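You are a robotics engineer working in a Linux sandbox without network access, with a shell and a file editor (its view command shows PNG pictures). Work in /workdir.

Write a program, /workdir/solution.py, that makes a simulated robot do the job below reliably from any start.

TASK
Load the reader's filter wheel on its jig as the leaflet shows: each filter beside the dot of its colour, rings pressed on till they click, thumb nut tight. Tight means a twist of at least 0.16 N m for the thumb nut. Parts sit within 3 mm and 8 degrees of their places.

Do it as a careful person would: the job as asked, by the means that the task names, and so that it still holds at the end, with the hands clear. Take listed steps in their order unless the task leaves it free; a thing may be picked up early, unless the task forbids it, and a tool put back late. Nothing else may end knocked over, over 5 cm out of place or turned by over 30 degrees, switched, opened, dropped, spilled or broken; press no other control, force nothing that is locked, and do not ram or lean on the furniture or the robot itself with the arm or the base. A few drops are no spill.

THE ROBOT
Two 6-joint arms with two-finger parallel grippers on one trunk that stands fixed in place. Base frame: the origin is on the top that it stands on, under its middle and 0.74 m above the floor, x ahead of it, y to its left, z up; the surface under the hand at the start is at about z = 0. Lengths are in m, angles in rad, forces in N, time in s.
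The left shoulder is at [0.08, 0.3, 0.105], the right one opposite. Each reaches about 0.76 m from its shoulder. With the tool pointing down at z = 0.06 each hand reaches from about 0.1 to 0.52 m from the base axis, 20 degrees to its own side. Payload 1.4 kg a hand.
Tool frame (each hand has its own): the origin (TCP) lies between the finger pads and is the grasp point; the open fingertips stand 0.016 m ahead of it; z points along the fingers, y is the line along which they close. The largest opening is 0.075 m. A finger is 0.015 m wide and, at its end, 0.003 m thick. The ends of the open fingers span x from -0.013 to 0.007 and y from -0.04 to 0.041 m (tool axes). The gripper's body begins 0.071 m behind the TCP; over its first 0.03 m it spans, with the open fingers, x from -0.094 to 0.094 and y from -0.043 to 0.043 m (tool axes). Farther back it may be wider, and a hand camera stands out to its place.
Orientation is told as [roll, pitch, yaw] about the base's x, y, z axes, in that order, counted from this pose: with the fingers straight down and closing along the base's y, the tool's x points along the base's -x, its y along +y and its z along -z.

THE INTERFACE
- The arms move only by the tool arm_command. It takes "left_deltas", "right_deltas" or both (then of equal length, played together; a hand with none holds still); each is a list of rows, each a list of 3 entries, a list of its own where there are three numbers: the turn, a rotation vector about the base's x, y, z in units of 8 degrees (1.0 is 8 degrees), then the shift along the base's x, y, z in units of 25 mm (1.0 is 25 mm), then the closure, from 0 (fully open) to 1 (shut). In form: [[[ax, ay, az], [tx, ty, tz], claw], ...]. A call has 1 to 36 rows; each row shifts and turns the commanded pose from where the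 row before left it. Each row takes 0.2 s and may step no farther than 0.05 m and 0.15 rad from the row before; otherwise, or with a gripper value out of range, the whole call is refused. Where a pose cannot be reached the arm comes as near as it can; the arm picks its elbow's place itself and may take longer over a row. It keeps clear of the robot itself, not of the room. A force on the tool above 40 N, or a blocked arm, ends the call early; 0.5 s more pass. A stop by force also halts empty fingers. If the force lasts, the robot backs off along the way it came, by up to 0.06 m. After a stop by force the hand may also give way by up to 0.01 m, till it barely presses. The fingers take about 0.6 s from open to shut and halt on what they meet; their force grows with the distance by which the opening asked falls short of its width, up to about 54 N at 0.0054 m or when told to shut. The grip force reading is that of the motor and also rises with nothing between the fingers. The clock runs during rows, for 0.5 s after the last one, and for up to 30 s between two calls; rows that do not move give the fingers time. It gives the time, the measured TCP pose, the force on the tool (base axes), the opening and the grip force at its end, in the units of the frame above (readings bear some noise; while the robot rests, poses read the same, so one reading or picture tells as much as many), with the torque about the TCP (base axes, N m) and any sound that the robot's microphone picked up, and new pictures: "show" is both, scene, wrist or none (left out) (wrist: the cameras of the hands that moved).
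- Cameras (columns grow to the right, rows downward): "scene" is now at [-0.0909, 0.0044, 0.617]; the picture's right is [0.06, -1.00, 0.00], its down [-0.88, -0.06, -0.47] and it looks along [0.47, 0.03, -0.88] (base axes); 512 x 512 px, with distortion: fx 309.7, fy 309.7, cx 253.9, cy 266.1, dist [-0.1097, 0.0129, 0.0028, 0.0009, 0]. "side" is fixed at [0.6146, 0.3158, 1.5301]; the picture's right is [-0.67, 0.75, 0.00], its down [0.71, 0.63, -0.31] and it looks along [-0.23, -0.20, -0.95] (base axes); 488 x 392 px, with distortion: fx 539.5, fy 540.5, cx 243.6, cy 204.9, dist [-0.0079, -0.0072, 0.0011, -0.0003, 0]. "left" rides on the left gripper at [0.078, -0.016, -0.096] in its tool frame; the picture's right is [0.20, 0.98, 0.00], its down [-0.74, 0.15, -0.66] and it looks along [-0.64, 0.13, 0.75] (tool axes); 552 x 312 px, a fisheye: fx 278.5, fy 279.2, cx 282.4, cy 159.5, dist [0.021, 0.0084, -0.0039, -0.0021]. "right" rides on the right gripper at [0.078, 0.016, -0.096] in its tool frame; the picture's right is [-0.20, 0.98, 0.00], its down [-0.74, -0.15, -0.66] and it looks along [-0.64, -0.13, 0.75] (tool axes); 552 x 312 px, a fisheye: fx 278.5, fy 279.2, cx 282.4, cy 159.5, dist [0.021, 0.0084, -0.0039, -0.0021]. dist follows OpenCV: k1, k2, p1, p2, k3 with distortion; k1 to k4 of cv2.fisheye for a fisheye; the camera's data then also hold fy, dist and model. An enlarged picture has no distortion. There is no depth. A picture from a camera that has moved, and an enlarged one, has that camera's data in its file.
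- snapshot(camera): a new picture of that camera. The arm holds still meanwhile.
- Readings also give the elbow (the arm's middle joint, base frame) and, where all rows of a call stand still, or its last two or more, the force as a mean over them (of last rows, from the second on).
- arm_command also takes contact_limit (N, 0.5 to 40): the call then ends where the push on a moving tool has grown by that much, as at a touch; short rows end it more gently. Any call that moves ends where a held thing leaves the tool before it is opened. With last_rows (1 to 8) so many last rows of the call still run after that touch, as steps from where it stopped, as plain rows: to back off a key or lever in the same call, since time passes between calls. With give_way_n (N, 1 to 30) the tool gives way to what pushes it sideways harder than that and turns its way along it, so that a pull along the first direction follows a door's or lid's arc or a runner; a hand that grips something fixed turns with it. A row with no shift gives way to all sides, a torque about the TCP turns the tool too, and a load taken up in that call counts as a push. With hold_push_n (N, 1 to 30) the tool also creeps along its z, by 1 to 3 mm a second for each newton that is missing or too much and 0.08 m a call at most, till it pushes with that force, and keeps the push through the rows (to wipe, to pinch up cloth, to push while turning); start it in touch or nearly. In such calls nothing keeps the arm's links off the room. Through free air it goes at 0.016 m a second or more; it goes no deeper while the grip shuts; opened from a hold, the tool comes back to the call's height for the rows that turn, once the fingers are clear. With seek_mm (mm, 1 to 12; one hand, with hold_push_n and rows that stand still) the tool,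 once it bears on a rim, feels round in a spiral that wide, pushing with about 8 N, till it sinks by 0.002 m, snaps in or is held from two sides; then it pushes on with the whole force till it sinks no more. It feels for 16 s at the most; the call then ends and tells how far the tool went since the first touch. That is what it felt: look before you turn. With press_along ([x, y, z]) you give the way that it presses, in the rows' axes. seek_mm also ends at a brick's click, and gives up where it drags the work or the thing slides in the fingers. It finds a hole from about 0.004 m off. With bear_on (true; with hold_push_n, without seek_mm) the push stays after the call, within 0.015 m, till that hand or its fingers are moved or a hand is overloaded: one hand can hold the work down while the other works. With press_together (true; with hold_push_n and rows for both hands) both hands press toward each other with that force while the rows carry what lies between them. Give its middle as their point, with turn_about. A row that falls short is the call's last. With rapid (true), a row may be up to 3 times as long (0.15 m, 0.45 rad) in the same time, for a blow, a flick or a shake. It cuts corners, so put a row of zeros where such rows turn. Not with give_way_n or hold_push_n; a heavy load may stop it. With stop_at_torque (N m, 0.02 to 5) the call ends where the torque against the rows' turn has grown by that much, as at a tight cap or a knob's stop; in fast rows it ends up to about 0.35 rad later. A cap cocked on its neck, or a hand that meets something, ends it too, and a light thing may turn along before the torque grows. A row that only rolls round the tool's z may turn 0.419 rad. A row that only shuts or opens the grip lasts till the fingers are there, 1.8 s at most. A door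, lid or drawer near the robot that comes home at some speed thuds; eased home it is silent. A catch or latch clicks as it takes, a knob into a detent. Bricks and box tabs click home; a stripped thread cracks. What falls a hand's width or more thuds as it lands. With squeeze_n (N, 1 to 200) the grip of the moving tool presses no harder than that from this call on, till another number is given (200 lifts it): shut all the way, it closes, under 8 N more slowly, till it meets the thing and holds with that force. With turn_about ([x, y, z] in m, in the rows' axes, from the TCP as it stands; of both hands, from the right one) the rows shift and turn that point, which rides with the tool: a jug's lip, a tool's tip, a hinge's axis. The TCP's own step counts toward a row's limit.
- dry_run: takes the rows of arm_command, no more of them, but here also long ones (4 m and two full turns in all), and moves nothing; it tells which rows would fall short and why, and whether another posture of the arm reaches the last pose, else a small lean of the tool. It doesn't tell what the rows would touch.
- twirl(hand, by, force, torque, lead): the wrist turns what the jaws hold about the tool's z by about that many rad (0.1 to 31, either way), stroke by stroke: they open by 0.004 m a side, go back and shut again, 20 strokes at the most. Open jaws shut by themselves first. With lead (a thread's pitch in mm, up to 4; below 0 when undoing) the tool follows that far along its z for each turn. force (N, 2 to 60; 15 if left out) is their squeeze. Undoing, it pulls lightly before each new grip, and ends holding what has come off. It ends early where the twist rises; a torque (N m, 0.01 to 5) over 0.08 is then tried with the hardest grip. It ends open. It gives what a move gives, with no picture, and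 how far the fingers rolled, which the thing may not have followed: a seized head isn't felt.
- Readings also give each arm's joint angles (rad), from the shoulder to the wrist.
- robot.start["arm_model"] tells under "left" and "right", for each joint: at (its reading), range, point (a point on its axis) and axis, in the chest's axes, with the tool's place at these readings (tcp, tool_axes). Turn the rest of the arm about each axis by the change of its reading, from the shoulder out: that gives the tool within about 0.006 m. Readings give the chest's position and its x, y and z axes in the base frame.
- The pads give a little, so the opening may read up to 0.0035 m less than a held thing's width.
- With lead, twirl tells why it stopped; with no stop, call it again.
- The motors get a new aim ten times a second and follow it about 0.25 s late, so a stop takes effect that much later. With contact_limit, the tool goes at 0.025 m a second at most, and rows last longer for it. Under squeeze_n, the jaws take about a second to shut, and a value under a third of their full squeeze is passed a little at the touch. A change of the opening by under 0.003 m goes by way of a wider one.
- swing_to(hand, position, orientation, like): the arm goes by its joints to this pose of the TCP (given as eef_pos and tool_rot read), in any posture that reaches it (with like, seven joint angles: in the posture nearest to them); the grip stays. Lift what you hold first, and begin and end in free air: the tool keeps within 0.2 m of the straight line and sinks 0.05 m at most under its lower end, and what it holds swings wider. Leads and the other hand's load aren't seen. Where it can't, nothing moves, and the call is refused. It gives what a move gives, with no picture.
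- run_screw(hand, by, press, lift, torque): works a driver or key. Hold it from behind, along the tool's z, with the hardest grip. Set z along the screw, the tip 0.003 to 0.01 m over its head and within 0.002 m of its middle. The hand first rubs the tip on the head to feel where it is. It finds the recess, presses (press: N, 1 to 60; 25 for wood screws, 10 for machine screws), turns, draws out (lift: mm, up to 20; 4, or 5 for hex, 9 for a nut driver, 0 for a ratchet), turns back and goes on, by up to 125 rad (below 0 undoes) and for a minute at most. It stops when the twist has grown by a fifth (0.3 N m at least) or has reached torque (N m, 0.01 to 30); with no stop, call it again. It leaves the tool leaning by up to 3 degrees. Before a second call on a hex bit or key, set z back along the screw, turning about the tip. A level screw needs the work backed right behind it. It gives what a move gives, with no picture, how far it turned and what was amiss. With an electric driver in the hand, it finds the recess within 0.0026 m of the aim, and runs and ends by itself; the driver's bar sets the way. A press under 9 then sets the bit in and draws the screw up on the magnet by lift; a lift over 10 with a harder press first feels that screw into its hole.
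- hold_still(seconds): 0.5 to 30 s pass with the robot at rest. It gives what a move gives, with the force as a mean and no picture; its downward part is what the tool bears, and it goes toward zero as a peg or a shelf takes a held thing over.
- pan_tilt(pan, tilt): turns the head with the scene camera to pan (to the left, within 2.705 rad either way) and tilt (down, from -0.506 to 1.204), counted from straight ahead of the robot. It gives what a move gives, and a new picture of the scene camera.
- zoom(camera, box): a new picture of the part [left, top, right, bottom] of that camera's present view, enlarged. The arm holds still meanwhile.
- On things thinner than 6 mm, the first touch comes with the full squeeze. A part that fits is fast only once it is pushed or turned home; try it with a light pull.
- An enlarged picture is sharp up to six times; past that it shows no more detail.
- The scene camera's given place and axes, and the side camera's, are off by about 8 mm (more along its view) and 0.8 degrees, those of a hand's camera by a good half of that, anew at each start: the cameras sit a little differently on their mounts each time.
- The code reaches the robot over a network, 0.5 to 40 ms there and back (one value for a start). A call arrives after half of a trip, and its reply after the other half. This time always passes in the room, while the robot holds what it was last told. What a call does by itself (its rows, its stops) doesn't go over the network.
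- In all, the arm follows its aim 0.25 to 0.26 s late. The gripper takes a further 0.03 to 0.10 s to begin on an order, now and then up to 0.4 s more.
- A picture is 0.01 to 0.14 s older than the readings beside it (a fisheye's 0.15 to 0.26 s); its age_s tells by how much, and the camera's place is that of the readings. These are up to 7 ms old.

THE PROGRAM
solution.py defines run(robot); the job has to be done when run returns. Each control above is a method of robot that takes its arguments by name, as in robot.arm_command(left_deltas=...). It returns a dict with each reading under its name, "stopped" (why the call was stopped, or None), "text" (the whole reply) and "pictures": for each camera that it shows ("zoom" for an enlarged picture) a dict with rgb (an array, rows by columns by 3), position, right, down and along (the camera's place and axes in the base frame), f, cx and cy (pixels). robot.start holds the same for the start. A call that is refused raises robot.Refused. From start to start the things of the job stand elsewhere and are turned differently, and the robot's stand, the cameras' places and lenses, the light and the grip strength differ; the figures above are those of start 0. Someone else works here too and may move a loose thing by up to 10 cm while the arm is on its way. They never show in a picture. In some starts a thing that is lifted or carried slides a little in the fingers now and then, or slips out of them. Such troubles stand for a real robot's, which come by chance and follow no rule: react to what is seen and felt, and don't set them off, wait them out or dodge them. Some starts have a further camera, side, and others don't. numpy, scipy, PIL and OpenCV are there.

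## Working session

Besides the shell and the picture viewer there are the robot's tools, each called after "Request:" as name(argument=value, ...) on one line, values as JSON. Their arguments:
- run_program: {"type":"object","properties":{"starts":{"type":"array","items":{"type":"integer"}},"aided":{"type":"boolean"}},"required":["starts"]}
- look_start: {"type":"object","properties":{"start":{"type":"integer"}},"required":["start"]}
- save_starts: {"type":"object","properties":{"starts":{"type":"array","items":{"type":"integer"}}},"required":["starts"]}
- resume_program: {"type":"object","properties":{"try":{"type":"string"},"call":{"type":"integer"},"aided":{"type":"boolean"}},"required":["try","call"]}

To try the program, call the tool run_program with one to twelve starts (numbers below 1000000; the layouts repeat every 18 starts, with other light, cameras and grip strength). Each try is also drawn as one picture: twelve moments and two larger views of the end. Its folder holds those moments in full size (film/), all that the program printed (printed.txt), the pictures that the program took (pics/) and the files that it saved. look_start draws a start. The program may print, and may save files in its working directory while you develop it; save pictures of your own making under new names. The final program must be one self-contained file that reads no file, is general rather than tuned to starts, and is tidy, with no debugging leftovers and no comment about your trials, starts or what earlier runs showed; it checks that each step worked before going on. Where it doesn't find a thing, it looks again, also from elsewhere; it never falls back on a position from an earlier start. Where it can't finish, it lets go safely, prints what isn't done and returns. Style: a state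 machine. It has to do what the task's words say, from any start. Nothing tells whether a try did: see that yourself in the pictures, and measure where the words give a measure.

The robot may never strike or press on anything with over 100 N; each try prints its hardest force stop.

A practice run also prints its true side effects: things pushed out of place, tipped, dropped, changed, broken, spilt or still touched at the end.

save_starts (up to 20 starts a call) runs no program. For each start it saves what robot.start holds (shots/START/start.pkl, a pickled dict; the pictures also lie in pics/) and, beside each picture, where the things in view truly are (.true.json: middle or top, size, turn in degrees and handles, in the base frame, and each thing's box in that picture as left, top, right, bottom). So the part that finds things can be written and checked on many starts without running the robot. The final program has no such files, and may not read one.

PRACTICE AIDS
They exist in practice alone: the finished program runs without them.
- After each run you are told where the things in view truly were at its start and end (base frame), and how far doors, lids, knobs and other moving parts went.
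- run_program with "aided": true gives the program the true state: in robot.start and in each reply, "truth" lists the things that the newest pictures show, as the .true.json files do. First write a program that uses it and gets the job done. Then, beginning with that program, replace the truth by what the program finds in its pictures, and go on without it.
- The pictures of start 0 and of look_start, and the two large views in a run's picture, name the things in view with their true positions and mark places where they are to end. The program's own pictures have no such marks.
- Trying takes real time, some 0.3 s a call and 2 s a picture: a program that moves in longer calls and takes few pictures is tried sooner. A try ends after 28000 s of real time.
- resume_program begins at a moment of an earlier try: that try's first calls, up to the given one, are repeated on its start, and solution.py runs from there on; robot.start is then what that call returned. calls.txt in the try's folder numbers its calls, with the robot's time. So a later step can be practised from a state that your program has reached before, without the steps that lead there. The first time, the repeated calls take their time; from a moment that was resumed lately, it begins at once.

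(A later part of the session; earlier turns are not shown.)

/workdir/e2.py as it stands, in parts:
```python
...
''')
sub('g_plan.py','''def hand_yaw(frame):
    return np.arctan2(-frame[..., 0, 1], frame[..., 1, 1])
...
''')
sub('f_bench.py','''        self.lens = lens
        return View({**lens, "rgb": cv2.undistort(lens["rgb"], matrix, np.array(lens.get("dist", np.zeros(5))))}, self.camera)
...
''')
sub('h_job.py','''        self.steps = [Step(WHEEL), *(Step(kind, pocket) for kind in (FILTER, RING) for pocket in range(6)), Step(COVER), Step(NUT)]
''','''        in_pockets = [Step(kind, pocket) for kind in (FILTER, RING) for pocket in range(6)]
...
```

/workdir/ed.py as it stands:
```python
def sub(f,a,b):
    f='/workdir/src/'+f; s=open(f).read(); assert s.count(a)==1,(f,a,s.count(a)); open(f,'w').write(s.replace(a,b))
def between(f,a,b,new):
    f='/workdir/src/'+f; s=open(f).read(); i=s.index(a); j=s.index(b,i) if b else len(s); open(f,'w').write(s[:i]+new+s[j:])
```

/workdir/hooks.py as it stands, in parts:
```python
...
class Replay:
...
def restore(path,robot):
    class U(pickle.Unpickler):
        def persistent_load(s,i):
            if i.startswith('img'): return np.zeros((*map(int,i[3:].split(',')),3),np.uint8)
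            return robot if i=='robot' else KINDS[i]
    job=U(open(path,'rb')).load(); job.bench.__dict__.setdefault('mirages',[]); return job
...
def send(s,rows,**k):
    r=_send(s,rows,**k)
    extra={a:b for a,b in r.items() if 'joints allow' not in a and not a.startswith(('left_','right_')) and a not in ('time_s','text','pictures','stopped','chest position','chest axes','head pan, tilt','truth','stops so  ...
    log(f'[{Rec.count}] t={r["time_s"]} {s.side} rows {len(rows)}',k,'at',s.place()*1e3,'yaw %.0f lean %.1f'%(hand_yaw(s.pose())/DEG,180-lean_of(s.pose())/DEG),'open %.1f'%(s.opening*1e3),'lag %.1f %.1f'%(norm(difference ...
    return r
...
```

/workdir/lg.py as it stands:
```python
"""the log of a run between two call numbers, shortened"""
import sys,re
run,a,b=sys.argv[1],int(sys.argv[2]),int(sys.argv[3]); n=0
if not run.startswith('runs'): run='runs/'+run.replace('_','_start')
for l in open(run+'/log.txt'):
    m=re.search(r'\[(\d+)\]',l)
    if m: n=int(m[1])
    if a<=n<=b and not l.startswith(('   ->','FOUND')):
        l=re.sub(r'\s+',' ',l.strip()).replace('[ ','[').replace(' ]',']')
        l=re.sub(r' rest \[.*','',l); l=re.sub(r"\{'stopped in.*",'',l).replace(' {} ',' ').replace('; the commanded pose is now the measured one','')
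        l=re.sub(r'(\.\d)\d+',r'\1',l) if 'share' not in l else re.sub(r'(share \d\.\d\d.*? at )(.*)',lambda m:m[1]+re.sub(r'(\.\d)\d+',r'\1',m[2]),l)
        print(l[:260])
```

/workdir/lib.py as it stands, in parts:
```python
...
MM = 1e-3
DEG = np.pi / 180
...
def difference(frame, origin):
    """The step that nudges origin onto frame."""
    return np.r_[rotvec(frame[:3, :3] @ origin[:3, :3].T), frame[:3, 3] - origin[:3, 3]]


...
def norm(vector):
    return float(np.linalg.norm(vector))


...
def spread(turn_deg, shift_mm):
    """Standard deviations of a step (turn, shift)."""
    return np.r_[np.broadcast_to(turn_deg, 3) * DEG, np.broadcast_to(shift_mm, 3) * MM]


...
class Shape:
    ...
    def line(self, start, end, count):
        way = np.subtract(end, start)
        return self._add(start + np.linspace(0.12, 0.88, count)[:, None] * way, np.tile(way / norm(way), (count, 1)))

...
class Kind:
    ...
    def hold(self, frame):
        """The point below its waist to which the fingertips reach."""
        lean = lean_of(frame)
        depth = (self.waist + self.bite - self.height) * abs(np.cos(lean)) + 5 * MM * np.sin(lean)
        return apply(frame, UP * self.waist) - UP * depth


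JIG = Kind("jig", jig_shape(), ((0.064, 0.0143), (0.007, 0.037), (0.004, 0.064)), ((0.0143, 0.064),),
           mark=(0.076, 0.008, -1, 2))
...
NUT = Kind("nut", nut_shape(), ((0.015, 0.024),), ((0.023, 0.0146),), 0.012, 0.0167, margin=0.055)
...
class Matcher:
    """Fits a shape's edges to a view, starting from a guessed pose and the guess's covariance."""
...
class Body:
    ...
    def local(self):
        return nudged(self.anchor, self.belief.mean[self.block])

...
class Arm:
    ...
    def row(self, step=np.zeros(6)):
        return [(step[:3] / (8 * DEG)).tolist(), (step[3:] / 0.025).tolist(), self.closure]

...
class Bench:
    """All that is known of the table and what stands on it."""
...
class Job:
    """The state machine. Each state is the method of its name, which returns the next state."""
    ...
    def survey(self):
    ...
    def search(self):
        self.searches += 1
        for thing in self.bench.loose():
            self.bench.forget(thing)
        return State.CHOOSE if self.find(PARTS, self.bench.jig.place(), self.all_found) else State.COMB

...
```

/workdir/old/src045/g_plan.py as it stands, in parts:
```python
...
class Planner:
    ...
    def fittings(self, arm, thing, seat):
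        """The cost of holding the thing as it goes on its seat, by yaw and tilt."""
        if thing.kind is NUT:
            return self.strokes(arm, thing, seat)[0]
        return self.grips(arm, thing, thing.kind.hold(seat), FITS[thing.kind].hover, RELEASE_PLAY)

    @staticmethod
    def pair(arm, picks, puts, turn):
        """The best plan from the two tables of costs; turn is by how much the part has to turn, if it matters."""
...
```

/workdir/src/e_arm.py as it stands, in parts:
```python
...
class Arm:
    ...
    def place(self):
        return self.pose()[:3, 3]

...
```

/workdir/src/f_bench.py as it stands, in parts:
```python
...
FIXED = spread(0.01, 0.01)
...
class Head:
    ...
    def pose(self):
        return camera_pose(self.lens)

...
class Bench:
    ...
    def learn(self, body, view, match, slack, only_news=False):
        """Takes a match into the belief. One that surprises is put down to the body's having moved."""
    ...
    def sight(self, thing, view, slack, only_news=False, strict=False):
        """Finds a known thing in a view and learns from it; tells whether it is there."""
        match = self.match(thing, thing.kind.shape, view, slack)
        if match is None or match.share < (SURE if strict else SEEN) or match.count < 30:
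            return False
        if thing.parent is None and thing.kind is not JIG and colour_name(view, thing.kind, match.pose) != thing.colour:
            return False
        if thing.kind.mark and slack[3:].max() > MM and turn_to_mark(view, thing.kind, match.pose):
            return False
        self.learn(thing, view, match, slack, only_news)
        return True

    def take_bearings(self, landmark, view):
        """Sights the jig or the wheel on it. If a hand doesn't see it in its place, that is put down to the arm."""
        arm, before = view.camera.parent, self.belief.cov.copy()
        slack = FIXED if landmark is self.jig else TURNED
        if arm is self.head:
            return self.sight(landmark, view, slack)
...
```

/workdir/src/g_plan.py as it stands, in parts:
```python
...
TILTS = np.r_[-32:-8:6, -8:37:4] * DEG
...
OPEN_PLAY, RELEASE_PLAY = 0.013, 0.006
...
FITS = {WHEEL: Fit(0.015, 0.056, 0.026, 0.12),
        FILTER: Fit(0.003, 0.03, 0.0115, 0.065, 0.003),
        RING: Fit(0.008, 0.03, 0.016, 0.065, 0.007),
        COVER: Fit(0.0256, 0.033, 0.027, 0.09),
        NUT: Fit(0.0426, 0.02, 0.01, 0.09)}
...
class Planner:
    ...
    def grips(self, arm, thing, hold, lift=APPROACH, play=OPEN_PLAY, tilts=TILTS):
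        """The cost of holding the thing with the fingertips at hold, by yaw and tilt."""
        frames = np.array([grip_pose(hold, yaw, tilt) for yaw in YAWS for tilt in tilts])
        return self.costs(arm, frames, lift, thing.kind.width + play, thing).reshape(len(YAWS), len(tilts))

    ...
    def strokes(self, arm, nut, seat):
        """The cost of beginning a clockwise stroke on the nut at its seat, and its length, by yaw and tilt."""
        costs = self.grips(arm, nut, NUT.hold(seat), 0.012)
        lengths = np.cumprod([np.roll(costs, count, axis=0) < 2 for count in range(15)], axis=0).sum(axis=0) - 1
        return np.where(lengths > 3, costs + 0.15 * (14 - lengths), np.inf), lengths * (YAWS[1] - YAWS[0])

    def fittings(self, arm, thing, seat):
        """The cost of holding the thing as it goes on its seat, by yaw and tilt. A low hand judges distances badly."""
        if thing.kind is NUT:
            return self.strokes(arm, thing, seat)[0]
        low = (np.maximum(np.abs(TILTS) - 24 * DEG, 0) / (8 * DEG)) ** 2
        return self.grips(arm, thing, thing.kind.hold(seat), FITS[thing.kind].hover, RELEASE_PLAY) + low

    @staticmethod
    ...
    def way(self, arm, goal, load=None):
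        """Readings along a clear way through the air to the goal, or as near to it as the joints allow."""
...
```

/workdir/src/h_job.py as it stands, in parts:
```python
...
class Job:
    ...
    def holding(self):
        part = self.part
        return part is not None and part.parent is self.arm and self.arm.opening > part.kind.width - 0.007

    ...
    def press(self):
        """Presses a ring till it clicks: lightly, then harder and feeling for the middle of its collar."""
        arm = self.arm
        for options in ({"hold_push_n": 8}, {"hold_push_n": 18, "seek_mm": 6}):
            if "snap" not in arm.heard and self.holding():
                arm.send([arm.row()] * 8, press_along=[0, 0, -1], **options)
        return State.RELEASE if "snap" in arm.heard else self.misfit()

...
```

```bash
cd /workdir && cat > e5.py <<'EOF'
from ed import *
sub('f_bench.py','''            return False
        self.learn(thing, view, match, slack, only_news)
        return True
''','''            return False
        if not (only_news and self.fits_unmoved(thing, view, match)):
            self.learn(thing, view, match, slack, only_news)
        return True

    def fits_unmoved(self, thing, view, rival):
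        """Whether the thing fits as well where it was. Seen end on, a part looks the same tipped either way."""
        match = self.match(thing, thing.kind.shape, view, FIXED)
        if match is None or match.share < rival.share - 0.06:
            return False
        step = difference(match.pose, thing.pose())
        return norm(step[:3]) < 2 * DEG and norm(step[3:]) < MM
''')
sub('g_plan.py','''        """The cost of holding the thing as it goes on its seat, by yaw and tilt. A low hand judges distances badly."""
        if thing.kind is NUT:
            return self.strokes(arm, thing, seat)[0]
        low = (np.maximum(np.abs(TILTS) - 24 * DEG, 0) / (8 * DEG)) ** 2
        return self.grips(arm, thing, thing.kind.hold(seat), FITS[thing.kind].hover, RELEASE_PLAY) + low
''','''        """The cost of holding the thing as it goes on its seat, by yaw and tilt."""
        if thing.kind is NUT:
            return self.strokes(arm, thing, seat)[0]
        # A low camera judges distances badly, and one right above the part its lean.
        poor_view = (np.maximum(TILTS / DEG - 24, 0) / 2.5) ** 2 + (np.minimum(TILTS / DEG + 14, 0) / 5) ** 2
        return self.grips(arm, thing, thing.kind.hold(seat), FITS[thing.kind].hover, RELEASE_PLAY) + poor_view
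''')
sub('h_job.py','''        """Presses a ring till it clicks: lightly, then harder and feeling for the middle of its collar."""
        arm = self.arm
        for options in ({"hold_push_n": 8}, {"hold_push_n": 18, "seek_mm": 6}):
            if "snap" not in arm.heard and self.holding():
                arm.send([arm.row()] * 8, press_along=[0, 0, -1], **options)
''','''        """Presses a ring till it clicks: lightly, then harder."""
        arm = self.arm
        for push in (8, 16):
            if "snap" not in arm.heard and self.holding():
                arm.send([arm.row()] * 8, hold_push_n=push, press_along=[0, 0, -1])
''')
EOF
python3 e5.py && python3 build.py && cat pr.py | head -40; python3 lg.py 048_37 284 312 | grep -v "^\[.*match \(nut\|filter\|cover\)" | cut -c1-200
```

```text
"""statistics of ring presses"""
import sys,re,collections
C=collections.Counter(); odd=[]
for run in sys.argv[1:]:
    st=None; z=None
    try: L=open(run+'/log.txt').read().split('\n')
    except: continue
    for l in L:
        m=re.match(r'=== \[(\d+)\] (\w+) ?(.*)',l)
        if m: st=m[2]; n=m[1]; pushes=0; ring='ring' in m[3]; continue
        if st=='INSERT' and ring and l.startswith('  OFF '): z=float(re.findall(r'-?\d+\.?\d*',l)[2])
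        if st=='INSERT' and ring and 'seek' in l: odd.append((run[5:],n,'seek'))
        if st=='PRESS' and 'hold_push' in l: pushes+=1
        if st=='PRESS' and l.startswith('   ->'):
            C[pushes,l[6:],round(z)]+=1
            if pushes>1: odd.append((run[5:],n,pushes,l[6:],z))
for k in sorted(C): print(k,C[k])
print(odd)
[284] match wheel share 0.83 n 95 at [387. 23.5 15.0] d [0.0 0.0 0.1] [-0.6 0.9 0.1]
[284] match ring share 0.90 n 179 at [432.0 -4.3 23.0] d [-0.0 -0.1 0.] [-0.0 -0.0 0.2]
OFFSET [-0. -0.0 0.1]
=== [284] CHOOSE
PLAN ring at pocket 4 <- ring [594.4 -247.8 -0.0] right cost 5.0 tilt 36 pick 60 put None ('HALT', array([200., -60., 0.]), 60) cpu 6.1
=== [284] APPROACH ring at pocket 4
[286] t=631.8 right rows 40 at [563.6 -299.6 90.5] yaw 60 lean 36.3 open 52.4 lag 1.8 0.3 F [4.1 -0.8 -0.1] M [0.0, 0.0, 0.0]
[287] match ring share 0.88 n 183 at [590.2 -242.4 0.2] d [0.0 -0.2 -0.2] [-4.1 5.3 0.2]
[287] match ring share 0.88 n 182 at [590.3 -242.5 0.0] d [-0.0 -0.1 0.1] [-0.0 -0.0 0.0]
=== [287] CHOOSE
PLAN ring at pocket 4 <- ring [590.2 -242.5 0.] right cost 5.1 tilt -32 pick -110 put None ('HALT', array([200., -60., 0.]), -30) cpu 7.1
=== [287] APPROACH ring at pocket 4
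[289] t=651.5 right rows 54 at [572.5 -287.5 93.1] yaw -110 lean 32.1 open 52.4 lag 1.7 0.1 F [0.4 0.2 1.] M [0.0, 0.0, 0.0]
[290] match ring share 0.90 n 149 at [589.9 -243.0 -0.9] d [-0.0 0.0 -0.1] [-0.3 -0.4 -0.9]
[290] match ring share 0.90 n 149 at [590.1 -242.7 -0.2] d [0.0 0.0 -0.0] [-0.0 0.0 -0.2]
[291] t=655.0 right rows 13 at [588.8 -247.8 52.0] yaw -110 lean 32.0 open 52.4 lag 2.0 0.1 F [0.7 -0.7 0.7] M [0.0, 0.0, -0.0]
[292] match ring share 0.91 n 135 at [589.8 -243.4 0.0] d [0.1 -0.3 -0.1] [-0.3 -0.7 0.0]
=== [292] RECOVER ring at pocket 4
[293] t=656.3 right rows 2 at [588.7 -246.7 52.0] yaw -110 lean 32.0 open 52.4 lag 1.3 0.1 F [0.3 0.3 0.4] M [0.0, 0.0, 0.0]
[294] t=658.3 right rows 7 at [580.8 -268.8 88.9] yaw -110 lean 31.7 open 52.4 lag 3.1 0.3 F [-1. 0.1 -0.4] M [-0.0, 0.0, 0.0]
=== [294] SEARCH
[295] t=665.6 right rows 33 at [-2.1 -661.9 212.2] yaw -100 lean 29.8 open 52.4 lag 4.0 0.3 F [-1.2 -1.5 0.6] M [-0.0, -0.0, 0.0]
[299] match ring share 0.93 n 201 at [597.4 -247.1 -1.1] d [-0. 0.2 0.] [1.3 0.1 -1.1]
[299] match ring share 0.57 n 155 at [597.3 -247.0 14.4] d [-0.0 0.0 0.] [1.2 0.2 -0.6]
=== [303] CHOOSE
PLAN ring at pocket 4 <- ring [596.1 -246.7 -0.0] right cost 5.1 tilt 36 pick 60 put None ('HALT', array([200., -60., 0.]), 60) cpu 6.3
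=== [303] APPROACH ring at pocket 4
[305] t=686.7 right rows 39 at [566.3 -297.7 90.5] yaw 60 lean 35.9 open 52.4 lag 1.4 0.1 F [2.4 -1.2 0.6] M [0.0, 0.0, 0.0]
[306] match ring share 0.86 n 180 at [590.4 -242.9 0.0] d [-0.0 -0.2 0.0] [-5.7 3.7 0.0]
[306] match ring share 0.87 n 181 at [590.5 -243.0 -0.0] d [-0.0 -0.2 0.1] [-0.0 0.0 -0.]
=== [306] CHOOSE
PLAN ring at pocket 4 <- ring [590.4 -242.9 -0.0] right cost 5.6 tilt 36 pick 70 put None ('HALT', array([200., -60., 0.]), 60) cpu 5.5
=== [306] APPROACH ring at pocket 4
[307] t=695.8 right rows 13 at [569.9 -298.5 90.4] yaw 69 lean 36.7 open 52.4 lag 0.6 0.2 F [8.5 -2.2 0.4] M [0.0, -0.0, -0.0]
[308] match ring share 0.87 n 180 at [589.8 -243.2 -0.5] d [-0.0 -0.1 0.2] [-0.6 -0.2 -0.5]
[308] match ring share 0.86 n 179 at [590.2 -242.9 -0.1] d [0.0 -0.1 -0.0] [-0.0 0.0 -0.1]
[309] t=699.2 right rows 12 at [586.1 -250.8 48.2] yaw 70 lean 35.9 open 52.4 lag 1.5 0.1 F [4.3 -1.9 0.2] M [0.0, 0.0, 0.0]
[310] match ring share 0.60 n 115 at [589.9 -242.6 1.3] d [0.0 -0.0 0.1] [-0.2 0.3 1.3]
[310] match ring share 0.60 n 115 at [589.9 -242.6 1.3] d [0.0 -0.0 0.0] [-0.2 0.3 1.3]
=== [310] GRIP ring at pocket 4
[311] t=701.2 right rows 6 at [586.1 -249.2 22.0] yaw 70 lean 36.3 open 52.4 lag 1.8 0.4 F [3.4 -1.1 1.3] M [0.0, -0.0, 0.0]
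[312] t=702.4 right rows 2 at [586.1 -248.0 21.6] yaw 70 lean 36.4 open 37.7 lag 0.9 0.4 F [4. 0.4 2.] M [-0.0, 0.0, 0.0]
```

```bash
cd /workdir && cat > mv.py <<'EOF'
import re,glob
import numpy as np
for d in sorted(glob.glob('runs/03[0-8]*_start*')+glob.glob('runs/04[5-9]*_start*')+glob.glob('runs/05*_start*')):
    try: T=open(d+'/log.txt').read()
    except: continue
    if 'SURVEY' not in T[:300]: continue
    s=T.split('CHOOSE')[0]; first=[(m[1].strip(),np.array(m[2].split(),float)[:2]) for m in re.finditer(r'FOUND ([a-z ]+) \[(.*?)\]',s)]
    halts=[np.array(m[1].split(','),float)[:2] for m in re.finditer(r"HALT', array\(\[(.*?)\]",T)]
    used=[]; new=[]
    for m in re.finditer(r'PLAN .*? <- ([a-z ]+) \[(.*?)\](.*?)(?=PLAN|\Z)',T,re.S):
        if 'GRIP' not in m[3]: continue
        p=np.array(m[2].split(),float); name=m[1].strip()
        k=[i for i,(n,q) in enumerate(first) if n==name and np.linalg.norm(q-p[:2])<15]
        if k: used+=k
        elif p[2]<3 and not any(np.linalg.norm(h-p[:2])<15 for h in halts): new.append((name,p[:2]))
    for i,(n,q) in enumerate(first):
        if i not in used and n!='jig':
            c=[p for m,p in new if m==n]
            if c:
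                p=min(c,key=lambda p:np.linalg.norm(p-q)); r=lambda p:min(np.linalg.norm(p-(80,y)) for y in (300,-300))
                print(d[5:],n,q.round(),'->',p.round(),'by %.0f reach %.0f -> %.0f'%(np.linalg.norm(p-q),r(q),r(p)))
EOF
python3 mv.py
```

```text
030_start10 yellow filter [ 134. -548.] -> [ 142. -530.] by 20 reach 254 -> 238
030_start17 ring [ 347. -331.] -> [ 397. -362.] by 59 reach 269 -> 323
030_start17 yellow filter [ 158. -542.] -> [ 154. -525.] by 18 reach 254 -> 237
030_start4 yellow filter [ 212. -282.] -> [ 185. -226.] by 62 reach 133 -> 129
032_start1 ring [ 394. -221.] -> [ 426. -280.] by 67 reach 324 -> 347
032_start5 ring [ 482. -197.] -> [ 465. -246.] by 52 reach 415 -> 389
037_start11 nut [381. 606.] -> [387. 588.] by 19 reach 429 -> 421
037_start11 ring [424. 370.] -> [426. 352.] by 19 reach 351 -> 350
037_start11 ring [351. 353.] -> [353. 336.] by 17 reach 276 -> 276
037_start11 ring [551. 206.] -> [550. 186.] by 20 reach 480 -> 484
037_start11 ring [302. 101.] -> [300.  86.] by 16 reach 298 -> 307
037_start11 ring [298. 274.] -> [299. 258.] by 17 reach 219 -> 223
037_start11 ring [422. 281.] -> [423. 262.] by 19 reach 342 -> 345
037_start12 ring [ 559. -290.] -> [240. -40.] by 405 reach 479 -> 305
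037_start12 ring [ 476. -210.] -> [240. -40.] by 290 reach 406 -> 305
037_start13 nut [468.  17.] -> [471.  33.] by 16 reach 480 -> 474
037_start13 ring [ 464. -235.] -> [ 474. -219.] by 20 reach 389 -> 402
037_start13 ring [ 385. -263.] -> [ 396. -248.] by 18 reach 307 -> 320
037_start13 red filter [ 278. -174.] -> [ 288. -161.] by 16 reach 235 -> 250
037_start13 purple filter [ 327. -287.] -> [ 339. -273.] by 18 reach 248 -> 260
037_start13 ring [ 505. -377.] -> [ 518. -359.] by 22 reach 432 -> 442
037_start13 ring [ 392. -344.] -> [ 405. -328.] by 20 reach 316 -> 326
037_start13 ring [ 316. -444.] -> [ 330. -429.] by 20 reach 276 -> 282
037_start13 ring [ 464. -309.] -> [ 476. -291.] by 21 reach 384 -> 396
037_start13 yellow filter [ 257. -338.] -> [ 269. -326.] by 18 reach 181 -> 191
037_start13 green filter [ 213. -387.] -> [ 299. -333.] by 101 reach 159 -> 221
037_start13 cover [476. 193.] -> [477. 209.] by 16 reach 410 -> 408
037_start2 orange filter [ 138. -125.] -> [ 180. -157.] by 53 reach 185 -> 175
037_start9 ring [ 379. -108.] -> [385. -94.] by 15 reach 355 -> 368
037_start9 purple filter [ 280. -132.] -> [ 286. -118.] by 15 reach 262 -> 275
037_start9 ring [ 539. -277.] -> [ 546. -257.] by 21 reach 459 -> 468
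037_start9 ring [ 556. -406.] -> [ 565. -385.] by 24 reach 487 -> 493
037_start9 ring [ 433. -211.] -> [ 376. -193.] by 60 reach 364 -> 315
037_start9 ring [ 283. -279.] -> [ 291. -264.] by 17 reach 204 -> 214
037_start9 ring [ 369. -209.] -> [ 376. -193.] by 18 reach 303 -> 315
037_start9 green filter [ 319. -389.] -> [ 329. -372.] by 19 reach 255 -> 259
037_start9 cover [468. 313.] -> [467. 329.] by 16 reach 388 -> 388
038_start12 red filter [208.  45.] -> [119.   8.] by 96 reach 285 -> 294
038_start12 ring [ 560. -289.] -> [ 557. -274.] by 15 reach 480 -> 477
038_start12 cover [612. 329.] -> [596. 335.] by 16 reach 532 -> 518
045_start22 orange filter [ 111. -199.] -> [ 154. -228.] by 52 reach 106 -> 103
045_start24 purple filter [210. -77.] -> [ 147. -121.] by 77 reach 258 -> 191
045_start28 yellow filter [ 134. -540.] -> [ 141. -527.] by 15 reach 246 -> 235
047_start20 ring [ 420. -131.] -> [ 438. -125.] by 19 reach 380 -> 399
047_start20 ring [356. -98.] -> [374. -92.] by 19 reach 343 -> 360
047_start20 nut [343. 188.] -> [358. 183.] by 15 reach 286 -> 301
047_start20 ring [ 462. -355.] -> [ 477. -358.] by 15 reach 385 -> 401
047_start20 ring [ 299. -230.] -> [ 311. -240.] by 16 reach 230 -> 238
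047_start20 cover [381. 326.] -> [401. 333.] by 21 reach 302 -> 322
047_start21 ring [ 409. -247.] -> [ 389. -189.] by 61 reach 333 -> 329
047_start30 green filter [ 333. -365.] -> [ 365. -412.] by 57 reach 261 -> 306
047_start31 ring [ 466. -231.] -> [ 472. -216.] by 16 reach 392 -> 401
047_start31 ring [ 387. -260.] -> [ 394. -246.] by 15 reach 310 -> 318
047_start31 ring [ 509. -372.] -> [ 516. -356.] by 18 reach 435 -> 440
047_start31 ring [ 395. -340.] -> [ 403. -326.] by 16 reach 318 -> 324
047_start31 ring [ 320. -441.] -> [ 329. -428.] by 16 reach 279 -> 279
047_start31 ring [ 467. -304.] -> [ 474. -289.] by 17 reach 387 -> 394
047_start32 blue filter [ 159. -191.] -> [ 197. -222.] by 49 reach 134 -> 141
047_start33 ring [ 452. -281.] -> [ 461. -269.] by 15 reach 372 -> 382
047_start33 ring [ 463. -210.] -> [ 472. -197.] by 15 reach 394 -> 405
047_start33 green filter [ 333. -304.] -> [ 401. -335.] by 75 reach 253 -> 323
047_start33 ring [ 550. -380.] -> [ 561. -365.] by 18 reach 477 -> 485
047_start33 ring [ 371. -391.] -> [ 382. -380.] by 15 reach 305 -> 312
047_start34 wheel [166. 141.] -> [204. 174.] by 50 reach 181 -> 177
048_start37 ring [467. -73.] -> [438. -92.] by 34 reach 448 -> 415
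048_start37 nut [354. 142.] -> [335. 122.] by 27 reach 316 -> 312
048_start37 red filter [ 365. -128.] -> [ 340. -154.] by 36 reach 333 -> 298
048_start37 blue filter [ 307. -115.] -> [ 280. -130.] by 31 reach 293 -> 263
048_start37 ring [ 438. -293.] -> [ 477. -310.] by 43 reach 358 -> 397
048_start37 ring [ 419. -224.] -> [ 440. -236.] by 24 reach 348 -> 366
048_start37 ring [ 616. -251.] -> [ 590. -243.] by 27 reach 538 -> 514
048_start37 ring [ 480. -179.] -> [ 456. -169.] by 26 reach 418 -> 399
048_start37 ring [ 497. -314.] -> [ 477. -310.] by 21 reach 417 -> 397
048_start37 purple filter [ 338. -247.] -> [ 318. -236.] by 23 reach 263 -> 246
048_start37 orange filter [ 359. -303.] -> [ 340. -307.] by 19 reach 279 -> 261
048_start37 red filter [ 358. -155.] -> [ 340. -154.] by 18 reach 313 -> 298
048_start37 green filter [ 487. -249.] -> [ 466. -251.] by 22 reach 410 -> 389
048_start37 blue filter [ 300. -142.] -> [ 280. -130.] by 23 reach 271 -> 263
048_start37 yellow filter [ 267. -313.] -> [ 245. -310.] by 22 reach 187 -> 165
048_start37 cover [398. 344.] -> [383. 321.] by 27 reach 321 -> 303
048_start38 green filter [ 327. -317.] -> [ 426. -307.] by 99 reach 248 -> 346
048_start41 green filter [ 235. -327.] -> [ 294. -383.] by 81 reach 157 -> 229
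048_start45 cover [470. 318.] -> [430. 404.] by 95 reach 390 -> 365
048_start46 green filter [ 286. -542.] -> [ 305. -592.] by 53 reach 318 -> 368
048_start48 ring [ 552. -290.] -> [ 557. -276.] by 16 reach 472 -> 478
```

```bash
cd /workdir && awk '/CHOOSE/{exit} {print}' runs/048_start37/log.txt | sed -E 's/ +/ /g' | grep -v "share 0.[0-5]" | cut -c1-150 | head -75
```

```text
=== [0] SURVEY 
 [4] match fingers share 0.91 n 71 at [395.75 295.43 128.24] d [ 0.38 -0.03 -0.49] [-1.35 -2.27 5.94] rest [-0. 0. 0.]
[5] t=13.1 left rows 31 {} at [ -4.32 664.74 210.35] yaw 100 lean 29.9 open 74.8 lag 0.5 0.1 F [0.5 1. 0.8] M [-0.04, 0.0, -0.01] 
 [6] match fingers share 0.95 n 74 at [ 398.7 -297.73 132. ] d [-0.14 -0.32 0.06] [ 2.2 0.37 -0.8 ] rest [ 0. 0. -0.02]
[7] t=20.1 right rows 31 {} at [ -4.51 -664.75 210.45] yaw -100 lean 29.8 open 74.9 lag 0.6 0.2 F [-0.3 1.3 -0.8] M [0.03, 0.01, 0.01] 
 [12] match jig share 0.61 n 110 at [380.97 13.23 -2.69] d [-0.91 0.61 -0.74] [ 8.97 -1.5 -2.69] rest [ 0.36 0.11 -1.15]
 [12] match jig share 0.68 n 136 at [380.04 13.93 -2.11] d [-1.22 0.45 -1.82] [ 8.04 -0.81 -2.11] rest [ 0.3 0.02 -0.78]
 [18] match jig share 0.65 n 202 at [379.74 39.92 -12.33] d [1.09 0.5 1.91] [ -5.21 14.04 -12.33] rest [ 0.8 -0.03 -1.1 ]
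 [18] match jig share 0.96 n 300 at [391.14 39.39 -25.32] d [-0.27 0.48 -0.14] [ 11.4 -0.53 -12.99] rest [ 0.15 -0.01 -0.2 ]
 [18] SURPRISE 87 [0.82 0.96 1.76] [ 6.34 13.49 -25.52]
 [19] match filter share 0.76 n 76 at [ 363.47 -131.08 0.59] d [-0.52 -0.16 0. ] [ 0.12 -0.82 0.59] rest [-0.27 0.06 0.43]
 [19] match ring share 0.96 n 213 at [464.62 -75.19 -0.03] d [-0.25 -0.08 -0. ] [ 0.27 0.07 -0.03] rest [ 0.24 -0.1 -0.28]
 [19] match ring share 0.65 n 184 at [464.62 -75.14 15.33] d [-0.22 -0.21 -0. ] [0.28 0.12 0.33] rest [ 0.2 -0.03 -0.25]
 [19] match nut share 0.89 n 145 at [348. 138.69 -0.02] d [-0.31 -0.09 0. ] [ 1.66 -0.05 -0.02] rest [ 0.69 -0.02 -0.97]
 [20] match wheel share 0.83 n 509 at [197.2 157.53 -0.89] d [-0.5 -0.08 -0.77] [-0.15 1.79 -0.89] rest [ 0.13 0.01 -0.27]
 [20] match wheel share 0.87 n 534 at [197.27 157.56 -1.02] d [-0.52 -0.07 -0.79] [-0.08 1.82 -1.02] rest [ 0.13 0.01 -0.29]
 [20] match filter share 0.85 n 123 at [ 306.26 -117.1 -0.22] d [-0.33 -0.07 -0. ] [ 0.92 -0.85 -0.22] rest [ 0.56 -0.31 -0.88]
 [22] match filter share 0.84 n 132 at [ 360.57 -156.45 -2.54] d [-0.07 0.06 0. ] [ 2.23 -0.19 -2.54] rest [ 3.53 -1.01 -5.43]
 [22] match filter share 0.84 n 132 at [ 361.68 -303.84 -1.76] d [-0.02 -0.04 0. ] [ 1.33 -1.59 -1.76] rest [ 2.95 -1.87 -4.45]
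 [22] match filter share 0.85 n 133 at [ 340.25 -248.27 -1.99] d [-0.11 0.04 -0. ] [ 1.9 -1.01 -1.99] rest [ 2.49 -1.31 -3.98]
 [22] match filter share 0.82 n 122 at [ 303.29 -142.93 -2.08] d [-0.18 0.11 0. ] [ 1.95 -0.67 -2.08] rest [ 2.1 -0.65 -3.73]
 [22] match filter share 0.83 n 128 at [ 491.41 -250.7 -1.95] d [-0.01 0.09 -0. ] [ 2.06 -0.45 -1.95] rest [ 5.45 -2.09 -6.31]
 [22] match ring share 0.89 n 191 at [ 480.32 -177.72 -2.45] d [ 0.15 0.63 -0. ] [ 1.97 -0.47 -2.45] rest [ 3.97 -1.09 -4.75]
 [22] match ring share 0.90 n 193 at [ 433.61 -289.55 -2.14] d [ 0.12 0.55 -0. ] [ 1.26 -0.29 -2.14] rest [ 2.36 -1.22 -3.08]
 [22] match ring share 0.86 n 184 at [ 499.69 -313.71 -2.01] d [ 0.07 0.49 -0. ] [ 1.34 -0.46 -2.01] rest [ 3.89 -2. -4.48]
 [22] match ring share 0.90 n 192 at [ 416.57 -221.36 -2.52] d [ 0.1 0.72 -0. ] [ 2.22 -1.1 -2.52] rest [ 2.7 -1.1 -3.68]
 [22] match ring share 0.89 n 191 at [ 614.63 -247.9 -1.74] d [0.17 0.57 0. ] [ 1.28 -0.64 -1.74] rest [ 4.09 -1.31 -3.93]
 [22] match ring share 0.63 n 170 at [ 614.28 -247.71 14.27] d [ 0.16 0.27 -0. ] [ 0.93 -0.45 -0.73] rest [ 3.17 -1. -3.06]
 [23] match filter share 0.84 n 131 at [ 269.84 -314.53 -0.89] d [-0.11 0.05 -0. ] [ 1.49 -1.28 -0.89] rest [ 1.5 -1.29 -2.96]
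 [25] match cover share 0.75 n 167 at [399.88 345.21 1.24] d [ 0.29 -1.13 0.01] [-1.47 -0.53 1.24] rest [ 0.15 0.1 -0.22]
FOUND jig [413.51 40.33 0.06] -179.9 lean 0
FOUND ring [466.71 -73.1 -0.01] -0.4 lean 0
FOUND nut [353.71 141.82 0. ] -0.2 lean 0
FOUND red filter [ 365.3 -128.35 0. ] -0.2 lean 0
FOUND wheel [202.25 161.93 0.02] -145.3 lean 0
FOUND blue filter [ 307.23 -114.8 -0. ] -0.2 lean 0
FOUND ring [ 437.54 -292.91 -0.01] -0.8 lean 0
FOUND ring [ 419.35 -223.69 -0.02] -0.8 lean 0
FOUND ring [ 616.15 -250.53 -0.01] -0.8 lean 0
FOUND ring [ 480.18 -178.74 -0.02] -0.8 lean 0
FOUND ring [ 497.2 -313.54 -0.02] -0.6 lean 0
FOUND purple filter [ 337.93 -247.39 -0.01] -0.1 lean 0
FOUND orange filter [ 358.81 -302.67 -0.01] -0.0 lean 0
FOUND red filter [ 357.73 -155.46 -0.02] -0.1 lean 0
FOUND green filter [ 487.26 -249.35 -0.02] -0.1 lean 0
FOUND blue filter [ 300.06 -141.53 -0.01] -0.2 lean 0
FOUND yellow filter [ 266.6 -312.83 -0.01] -0.1 lean 0
FOUND cover [397.63 343.55 0.06] 1.9 lean 0
```

```bash
cd /workdir && cat > sv.py <<'EOF'
import re,glob,sys
import numpy as np
TR={8:(387,-130),10:(337,-130),17:(337,-130),13:(387,-80),15:(387,-80),11:(337,470)}
for d in sorted(sum((glob.glob('runs/'+p+'_start*') for p in sys.argv[1:]),[])):
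    T=open(d+'/log.txt').read().split('CHOOSE')[0]; n=int(d.split('start')[1])
    ms=re.findall(r'\[(\d+)\] match jig share ([\d.]+) n \d+ at \[(.*?)\]',T)
    j=re.search(r'FOUND jig \[(.*?)\]',T)
    if not j: continue
    e=np.array(j[1].split(),float)[:2]-TR.get(n%18,(387,20))
    print(d[5:],'err',e.round(),' '.join(f'{a}:{b}/{float(c.split()[2]):.0f}' for a,b,c in ms if float(b)>.55),'SURPR'*T.count('SURPRISE'),len(re.findall('FOUND',T)))
EOF
python3 sv.py 045 046 047 048 037 038
```

```text
037_start1 err [ 2. -7.] 11:0.90/1 11:0.94/1 18:0.89/-0  16
037_start11 err [ 0. 18.] 12:0.93/-4 12:0.96/-3 20:0.93/0  20
037_start12 err [ 8. -9.] 11:0.71/-4 11:0.72/-4 18:0.91/-3  16
037_start13 err [ -5. -15.] 11:0.93/-1 11:0.93/-1 18:0.89/2  16
037_start14 err [ 2. -5.] 11:0.72/-3 12:0.68/-5 12:0.68/-5 18:0.79/-14  16
037_start15 err [-0. -5.] 11:0.79/-5 11:0.79/-5 18:0.90/-2  16
037_start16 err [ 3. -5.] 11:0.93/2 11:0.97/2 18:0.90/0  16
037_start2 err [  1. -11.] 11:0.94/2 11:0.95/3 18:0.91/2  16
037_start9 err [ -2. -16.] 11:0.91/8 11:0.93/8 18:0.86/3  16
038_start12 err [ 8. -8.] 11:0.73/-4 11:0.73/-4 18:0.91/-3  16
038_start3 err [ 1. -4.] 11:0.78/-6 11:0.78/-6 18:0.91/-2  16
045_start18 err [4. 2.] 11:0.77/-5 11:0.79/-5 18:0.85/-3  16
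045_start22 err [3. 6.] 11:0.84/-9 11:0.86/-9 18:0.88/1  16
045_start23 err [ 1. -7.] 11:0.94/-2 11:0.94/-2 18:0.88/1  16
045_start24 err [2. 0.] 11:0.68/-5 11:0.73/-6 18:0.88/-4  16
045_start25 err [ -1. -10.] 11:0.86/-3 11:0.88/-3 18:0.90/-0 SURPR 16
045_start28 err [ 2. -0.] 11:0.87/-4 11:0.88/-4 20:0.88/-1  18
046_start29 err [5. 0.] 12:0.75/-7 12:0.75/-7 20:0.94/-1  16
046_start40 err [-2. -9.] 11:0.83/-8 11:0.83/-8 18:0.91/-2 SURPR 16
047_start19 err [ 0. -5.] 11:0.89/-0 11:0.93/-0 18:0.96/-0  16
047_start20 err [-22.  -7.] 11:0.67/-3 12:0.67/-4 12:0.67/-4 18:0.70/-12 SURPR 16
047_start21 err [ 1. -3.] 11:0.91/6 11:0.94/6 18:0.91/1  16
047_start26 err [-7. -0.] 11:0.95/-4 11:0.95/-4 17:0.95/1  16
047_start27 err [ -1. -13.] 11:0.91/3 11:0.95/3 18:0.91/-0  16
047_start30 err [-1. -8.] 11:0.78/-5 11:0.80/-5 18:0.86/-4 SURPR 16
047_start31 err [ -6. -12.] 11:0.95/-3 11:0.95/-3 17:0.94/1  16
047_start32 err [ 2. -7.] 11:0.90/6 11:0.94/6 18:0.89/3  16
047_start33 err [-10. -11.] 11:0.94/0 11:0.94/0 17:0.90/2  16
047_start34 err [ 2. -0.] 11:0.89/-5 11:0.89/-5 18:0.90/-0  16
047_start35 err [2. 9.] 11:0.91/6 11:0.93/6 20:0.90/2  16
047_start36 err [ 2. -4.] 11:0.90/-1 11:0.93/-1 18:0.90/3  16
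048_start37 err [27. 20.] 11:0.59/-3 11:0.59/-3 12:0.61/-3 12:0.68/-2 18:0.65/-12 18:0.96/-25 SURPR 18
048_start38 err [ 3. -2.] 11:0.81/-6 11:0.82/-6 18:0.91/-0 18:0.92/-0  16
048_start39 err [ 3. -3.] 11:0.75/-7 11:0.73/-6 18:0.94/-6 18:0.93/-7  16
048_start41 err [ 0. -9.] 11:0.91/1 11:0.92/1 18:0.85/0 18:0.91/1  16
048_start42 err [ 3. -2.] 11:0.94/-1 11:0.97/-1 18:0.89/-2 18:0.88/-2  16
048_start43 err [ 2. -9.] 11:0.91/4 11:0.94/4 18:0.92/2 18:0.92/3  16
048_start44 err [-1. -2.] 11:0.89/3 11:0.91/3 17:0.93/1 17:0.85/3  16
048_start45 err [  1. -10.] 11:0.95/0 11:0.95/0 18:0.91/3 18:0.95/3  16
048_start46 err [-1. -7.] 11:0.89/5 11:0.93/5 19:0.90/3 19:0.87/4  18
048_start47 err [ 5. -2.] 12:0.79/-6 12:0.79/-6 20:0.89/-3 20:0.90/-4  16
048_start48 err [  0. -12.] 11:0.92/-2 11:0.92/-2 18:0.88/2 18:0.88/3  16
048_start49 err [1. 2.] 11:0.93/4 11:0.94/4 17:0.88/1 17:0.86/2  16
```

```bash
cd /workdir && cat > hc.py <<'EOF'
import hooks,glob
from hooks import *
out=[]
for d in sorted(glob.glob('runs/04[578]_start*')):
    job=restore(d+'/job.pkl',None); b=job.bench; m=b.belief.mean[b.head.camera.block]; s=np.sqrt(b.belief.cov.diagonal()[b.head.camera.block])
    hands=[b.belief.mean[a.camera.block] for a in b.arms]
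    out.append(m); print(d[5:],(m[:3]/DEG).round(1),(m[3:]*1e3).round(0),'sd',(s[:3]/DEG).round(1),(s[3:]*1e3).round(1),'jig',(b.jig.place()*1e3).round())
out=np.array(out); print(np.sqrt((out**2).mean(0))/spread(1,1), out.mean(0)/spread(1,1))
EOF
python3 hc.py
```

```text
045_start18 [-0.9  0.5  0.6] [ -4.  -4. -16.] sd [0.1 0.1 0. ] [0.8 1.  0.3] jig [389.  18.  -0.]
045_start22 [0.4 0.1 0.4] [ 5.  2. -9.] sd [0.1 0.1 0. ] [0.8 0.9 0.3] jig [387.  19.   0.]
045_start23 [ 0.5  0.3 -0.5] [9. 2. 4.] sd [0.1 0.1 0. ] [0.8 1.  0.3] jig [389.  18.  -0.]
045_start24 [-0.4  0.6 -0. ] [  3.  -4. -17.] sd [0.1 0.1 0.1] [0.9 1.  0.3] jig [388.  18.  -0.]
045_start25 [-0.5 -0.1 -0.3] [-2. -3. -4.] sd [0.1 0.1 0.1] [1.2 1.  0.4] jig [389.  19.  -0.]
045_start28 [-0.2  0.5 -0.3] [-10.  -7.  -2.] sd [0.1 0.1 0.1] [1.  1.  0.3] jig [ 338. -131.   -0.]
047_start19 [ 0.  -0.6 -0.6] [ 3. -1.  5.] sd [0.1 0.1 0. ] [0.8 0.9 0.3] jig [389.  21.  -0.]
047_start20 [ 1.4 -0.1  0. ] [ 3.  0. -2.] sd [0.1 0.1 0.1] [1.2 1.2 0.5] jig [384.  19.  -0.]
047_start21 [-0.7  0.5  0. ] [ 3. -4.  8.] sd [0.1 0.1 0. ] [1.  0.9 0.3] jig [388.  19.  -0.]
047_start26 [ 0.2  0.2 -0.1] [-1. -7.  2.] sd [0.1 0.1 0.1] [1.9 1.3 0.7] jig [ 386. -130.   -0.]
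047_start27 [-0.1 -0.1 -0.6] [-3. -4. 11.] sd [0.1 0.1 0. ] [0.9 1.1 0.3] jig [388.  19.  -0.]
047_start30 [-0.9 -0.6 -0.3] [ -4. -10.  -9.] sd [0.1 0.1 0.1] [1.4 1.1 0.4] jig [388.  20.  -0.]
047_start31 [ 0.3 -0.3 -0.4] [-8. -3.  3.] sd [0.1 0.1 0.2] [2.1 1.4 0.7] jig [386. -80.  -0.]
047_start32 [-0.5 -0.   0.3] [2. 3. 8.] sd [0.1 0.1 0.1] [1.1 1.  0.4] jig [390.  18.  -0.]
047_start33 [ 0.3  0.2 -0.9] [-6. -4.  8.] sd [0.1 0.1 0.1] [1.9 1.2 0.6] jig [385. -81.  -0.]
047_start34 [ 0.4 -0.   0.3] [ 2. -3.  2.] sd [0.1 0.1 0. ] [0.8 0.9 0.3] jig [388.  20.  -0.]
047_start35 [-0.1 -1.  -0.1] [10.  6.  7.] sd [0.1 0.1 0.1] [1.1 0.9 0.3] jig [ 339. -131.   -0.]
047_start36 [0.8 0.2 1. ] [-1. -1. 12.] sd [0.1 0.1 0.1] [0.8 1.  0.3] jig [388.  19.  -0.]
048_start37 [0.2 0.7 0.4] [-10.  -6. -16.] sd [0.1 0.1 0.1] [1.2 1.2 0.5] jig [387.  23.   0.]
048_start38 [-0.  -0.2  0.4] [ 7. -1. -5.] sd [0.1 0.1 0. ] [1.1 1.  0.3] jig [389.  20.  -0.]
048_start39 [-0.1  0.6 -0.6] [ -2.  -8. -10.] sd [0.1 0.1 0. ] [0.9 1.1 0.3] jig [389.  19.  -0.]
048_start41 [ 0.2  0.1 -0.2] [-3. -3.  8.] sd [0.1 0.1 0. ] [1.  0.9 0.3] jig [389.  18.  -0.]
048_start42 [ 0.   0.7 -0.3] [ 3. -6.  4.] sd [0.1 0.1 0.1] [1.2 1.1 0.4] jig [389.  19.  -0.]
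048_start43 [-0.  -0.2 -0.2] [ 1.  2. 10.] sd [0.1 0.1 0.1] [1.2 1.  0.4] jig [390.  19.  -1.]
048_start44 [0.1 0.1 0.1] [-2.  2.  8.] sd [0.1 0.1 0.2] [2.1 1.5 0.8] jig [ 386. -131.   -0.]
048_start45 [-0.1 -0.6 -0.6] [-5. 10. -2.] sd [0.1 0.1 0. ] [0.7 0.9 0.3] jig [390.  19.  -0.]
048_start46 [-0.3 -0.1  0.8] [-0.  0.  7.] sd [0.1 0.1 0.1] [1.  0.8 0.4] jig [ 338. -132.   -0.]
048_start47 [-0.1 -0.1 -0.3] [  0. -13.  -5.] sd [0.1 0.1 0.1] [2.  1.5 0.7] jig [340. 470.  -0.]
048_start48 [ 0.7 -0.3 -0.1] [-4.  5.  4.] sd [0.1 0.1 0. ] [1.2 0.9 0.4] jig [390.  18.  -0.]
048_start49 [-0.8 -0.   0.9] [-4.  1. -0.] sd [0.1 0.1 0.1] [2.  1.4 0.7] jig [386. -80.  -0.]
[0.5  0.41 0.48 4.85 5.16 8.09] [-0.01  0.02 -0.04 -0.55 -2.02  0.41]
```

```bash
cd /workdir && cat > sc.py <<'EOF'
import hooks,glob,copy,sys,io,contextlib
from hooks import *
hooks.DRAW=False; hooks.log=lambda *a:None
class Got(Exception): pass
_scan=Bench.scan; _best=hooks._best; Matcher.best=_best
rng=np.random.default_rng(1); res=[]
for d in sys.argv[1:]:
    d='runs/'+d.replace('_','_start')
    end=restore(d+'/job.pkl',None).bench; true=end.belief.mean[end.head.camera.block].copy(); jig=end.jig.place(); del end
    r=Replay(d); r.c=r.c[:30]; job=Job(r); views=[]
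    def scan(s,view,middle,reach,kinds):
        views.append((view,middle,reach))
        if len(views)==6: raise Got
    Bench.scan=scan
    try: job.survey()
    except Got: pass
    b=job.bench; line=[]; m0,c0=b.belief.mean.copy(),b.belief.cov.copy()
    views=[v for v in views if norm((v[1]-jig)[:2])<.2][:2]
    for dz in (None,-35,-25,-15,0,15,25,35):
        b.things=[]; b.belief.mean,b.belief.cov=m0.copy(),c0.copy()
        if dz is not None: b.belief.mean[b.head.camera.block]=true+np.r_[rng.normal(size=3)*.4*DEG,0,0,dz*MM]
        got=[]; _l=Bench.learn
        Bench.learn=lambda s,body,view,match,slack,only_news=False: got.append(match)
        for view,middle,reach in views:
            view.pose=view.mount@view.camera.local(); _scan(b,view,middle,reach,[JIG])
        Bench.learn=_l
        line.append('  --    ' if not got else '%.2f/%3.0f'%(got[0].share,got[0].pose[2,3]*1e3)); res.append(got[0].share if got else 0)
    print(d[5:],' '.join(line),flush=True)
res=np.array(res).reshape(-1,8); print('found',(res>0).mean(0).round(2),'good',(res>.82).mean(0).round(2))
EOF
python3 sc.py 048_37 047_20 045_24 045_18 048_39 047_30 048_47 048_44 048_46 047_36 2>&1 | tail -12
```

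```text
048_start37   --     0.64/  5 0.95/  5 0.96/  1 0.91/ -5 0.63/ -3   --       --    
047_start20   --     0.66/  5 0.94/  4 0.96/  2 0.97/  0 0.85/ -7   --       --    
045_start24 0.73/ -6 0.62/  4 0.65/  3 0.93/  7 0.83/ -5 0.76/ -5   --       --    
045_start18 0.79/ -5 0.65/  4 0.67/  3 0.94/  5 0.84/ -5 0.79/ -6   --       --    
048_start39 0.73/ -6   --     0.66/  3 0.94/  9 0.84/ -4 0.73/ -3 0.69/ -5   --    
047_start30 0.80/ -5   --     0.64/  6 0.94/  6 0.89/ -3 0.81/ -7 0.72/ -3   --    
048_start47 0.79/ -6 0.75/  5 0.82/  4 0.95/  3 0.96/ -4 0.88/ -6 0.83/ -6 0.75/ -1
048_start44 0.91/  3   --     0.65/  4 0.92/  6 0.93/ -4 0.73/ -4   --       --    
048_start46 0.93/  5 0.66/  7 0.68/  6 0.92/  4 0.91/ -4 0.76/ -7 0.70/ -4   --    
047_start36 0.93/ -1   --     0.65/  7 0.91/  2 0.93/  0 0.83/ -5   --     0.63/ -3
found [0.8 0.6 1.  1.  1.  1.  0.4 0.2] good [0.3 0.  0.2 1.  1.  0.3 0.1 0. ]
```

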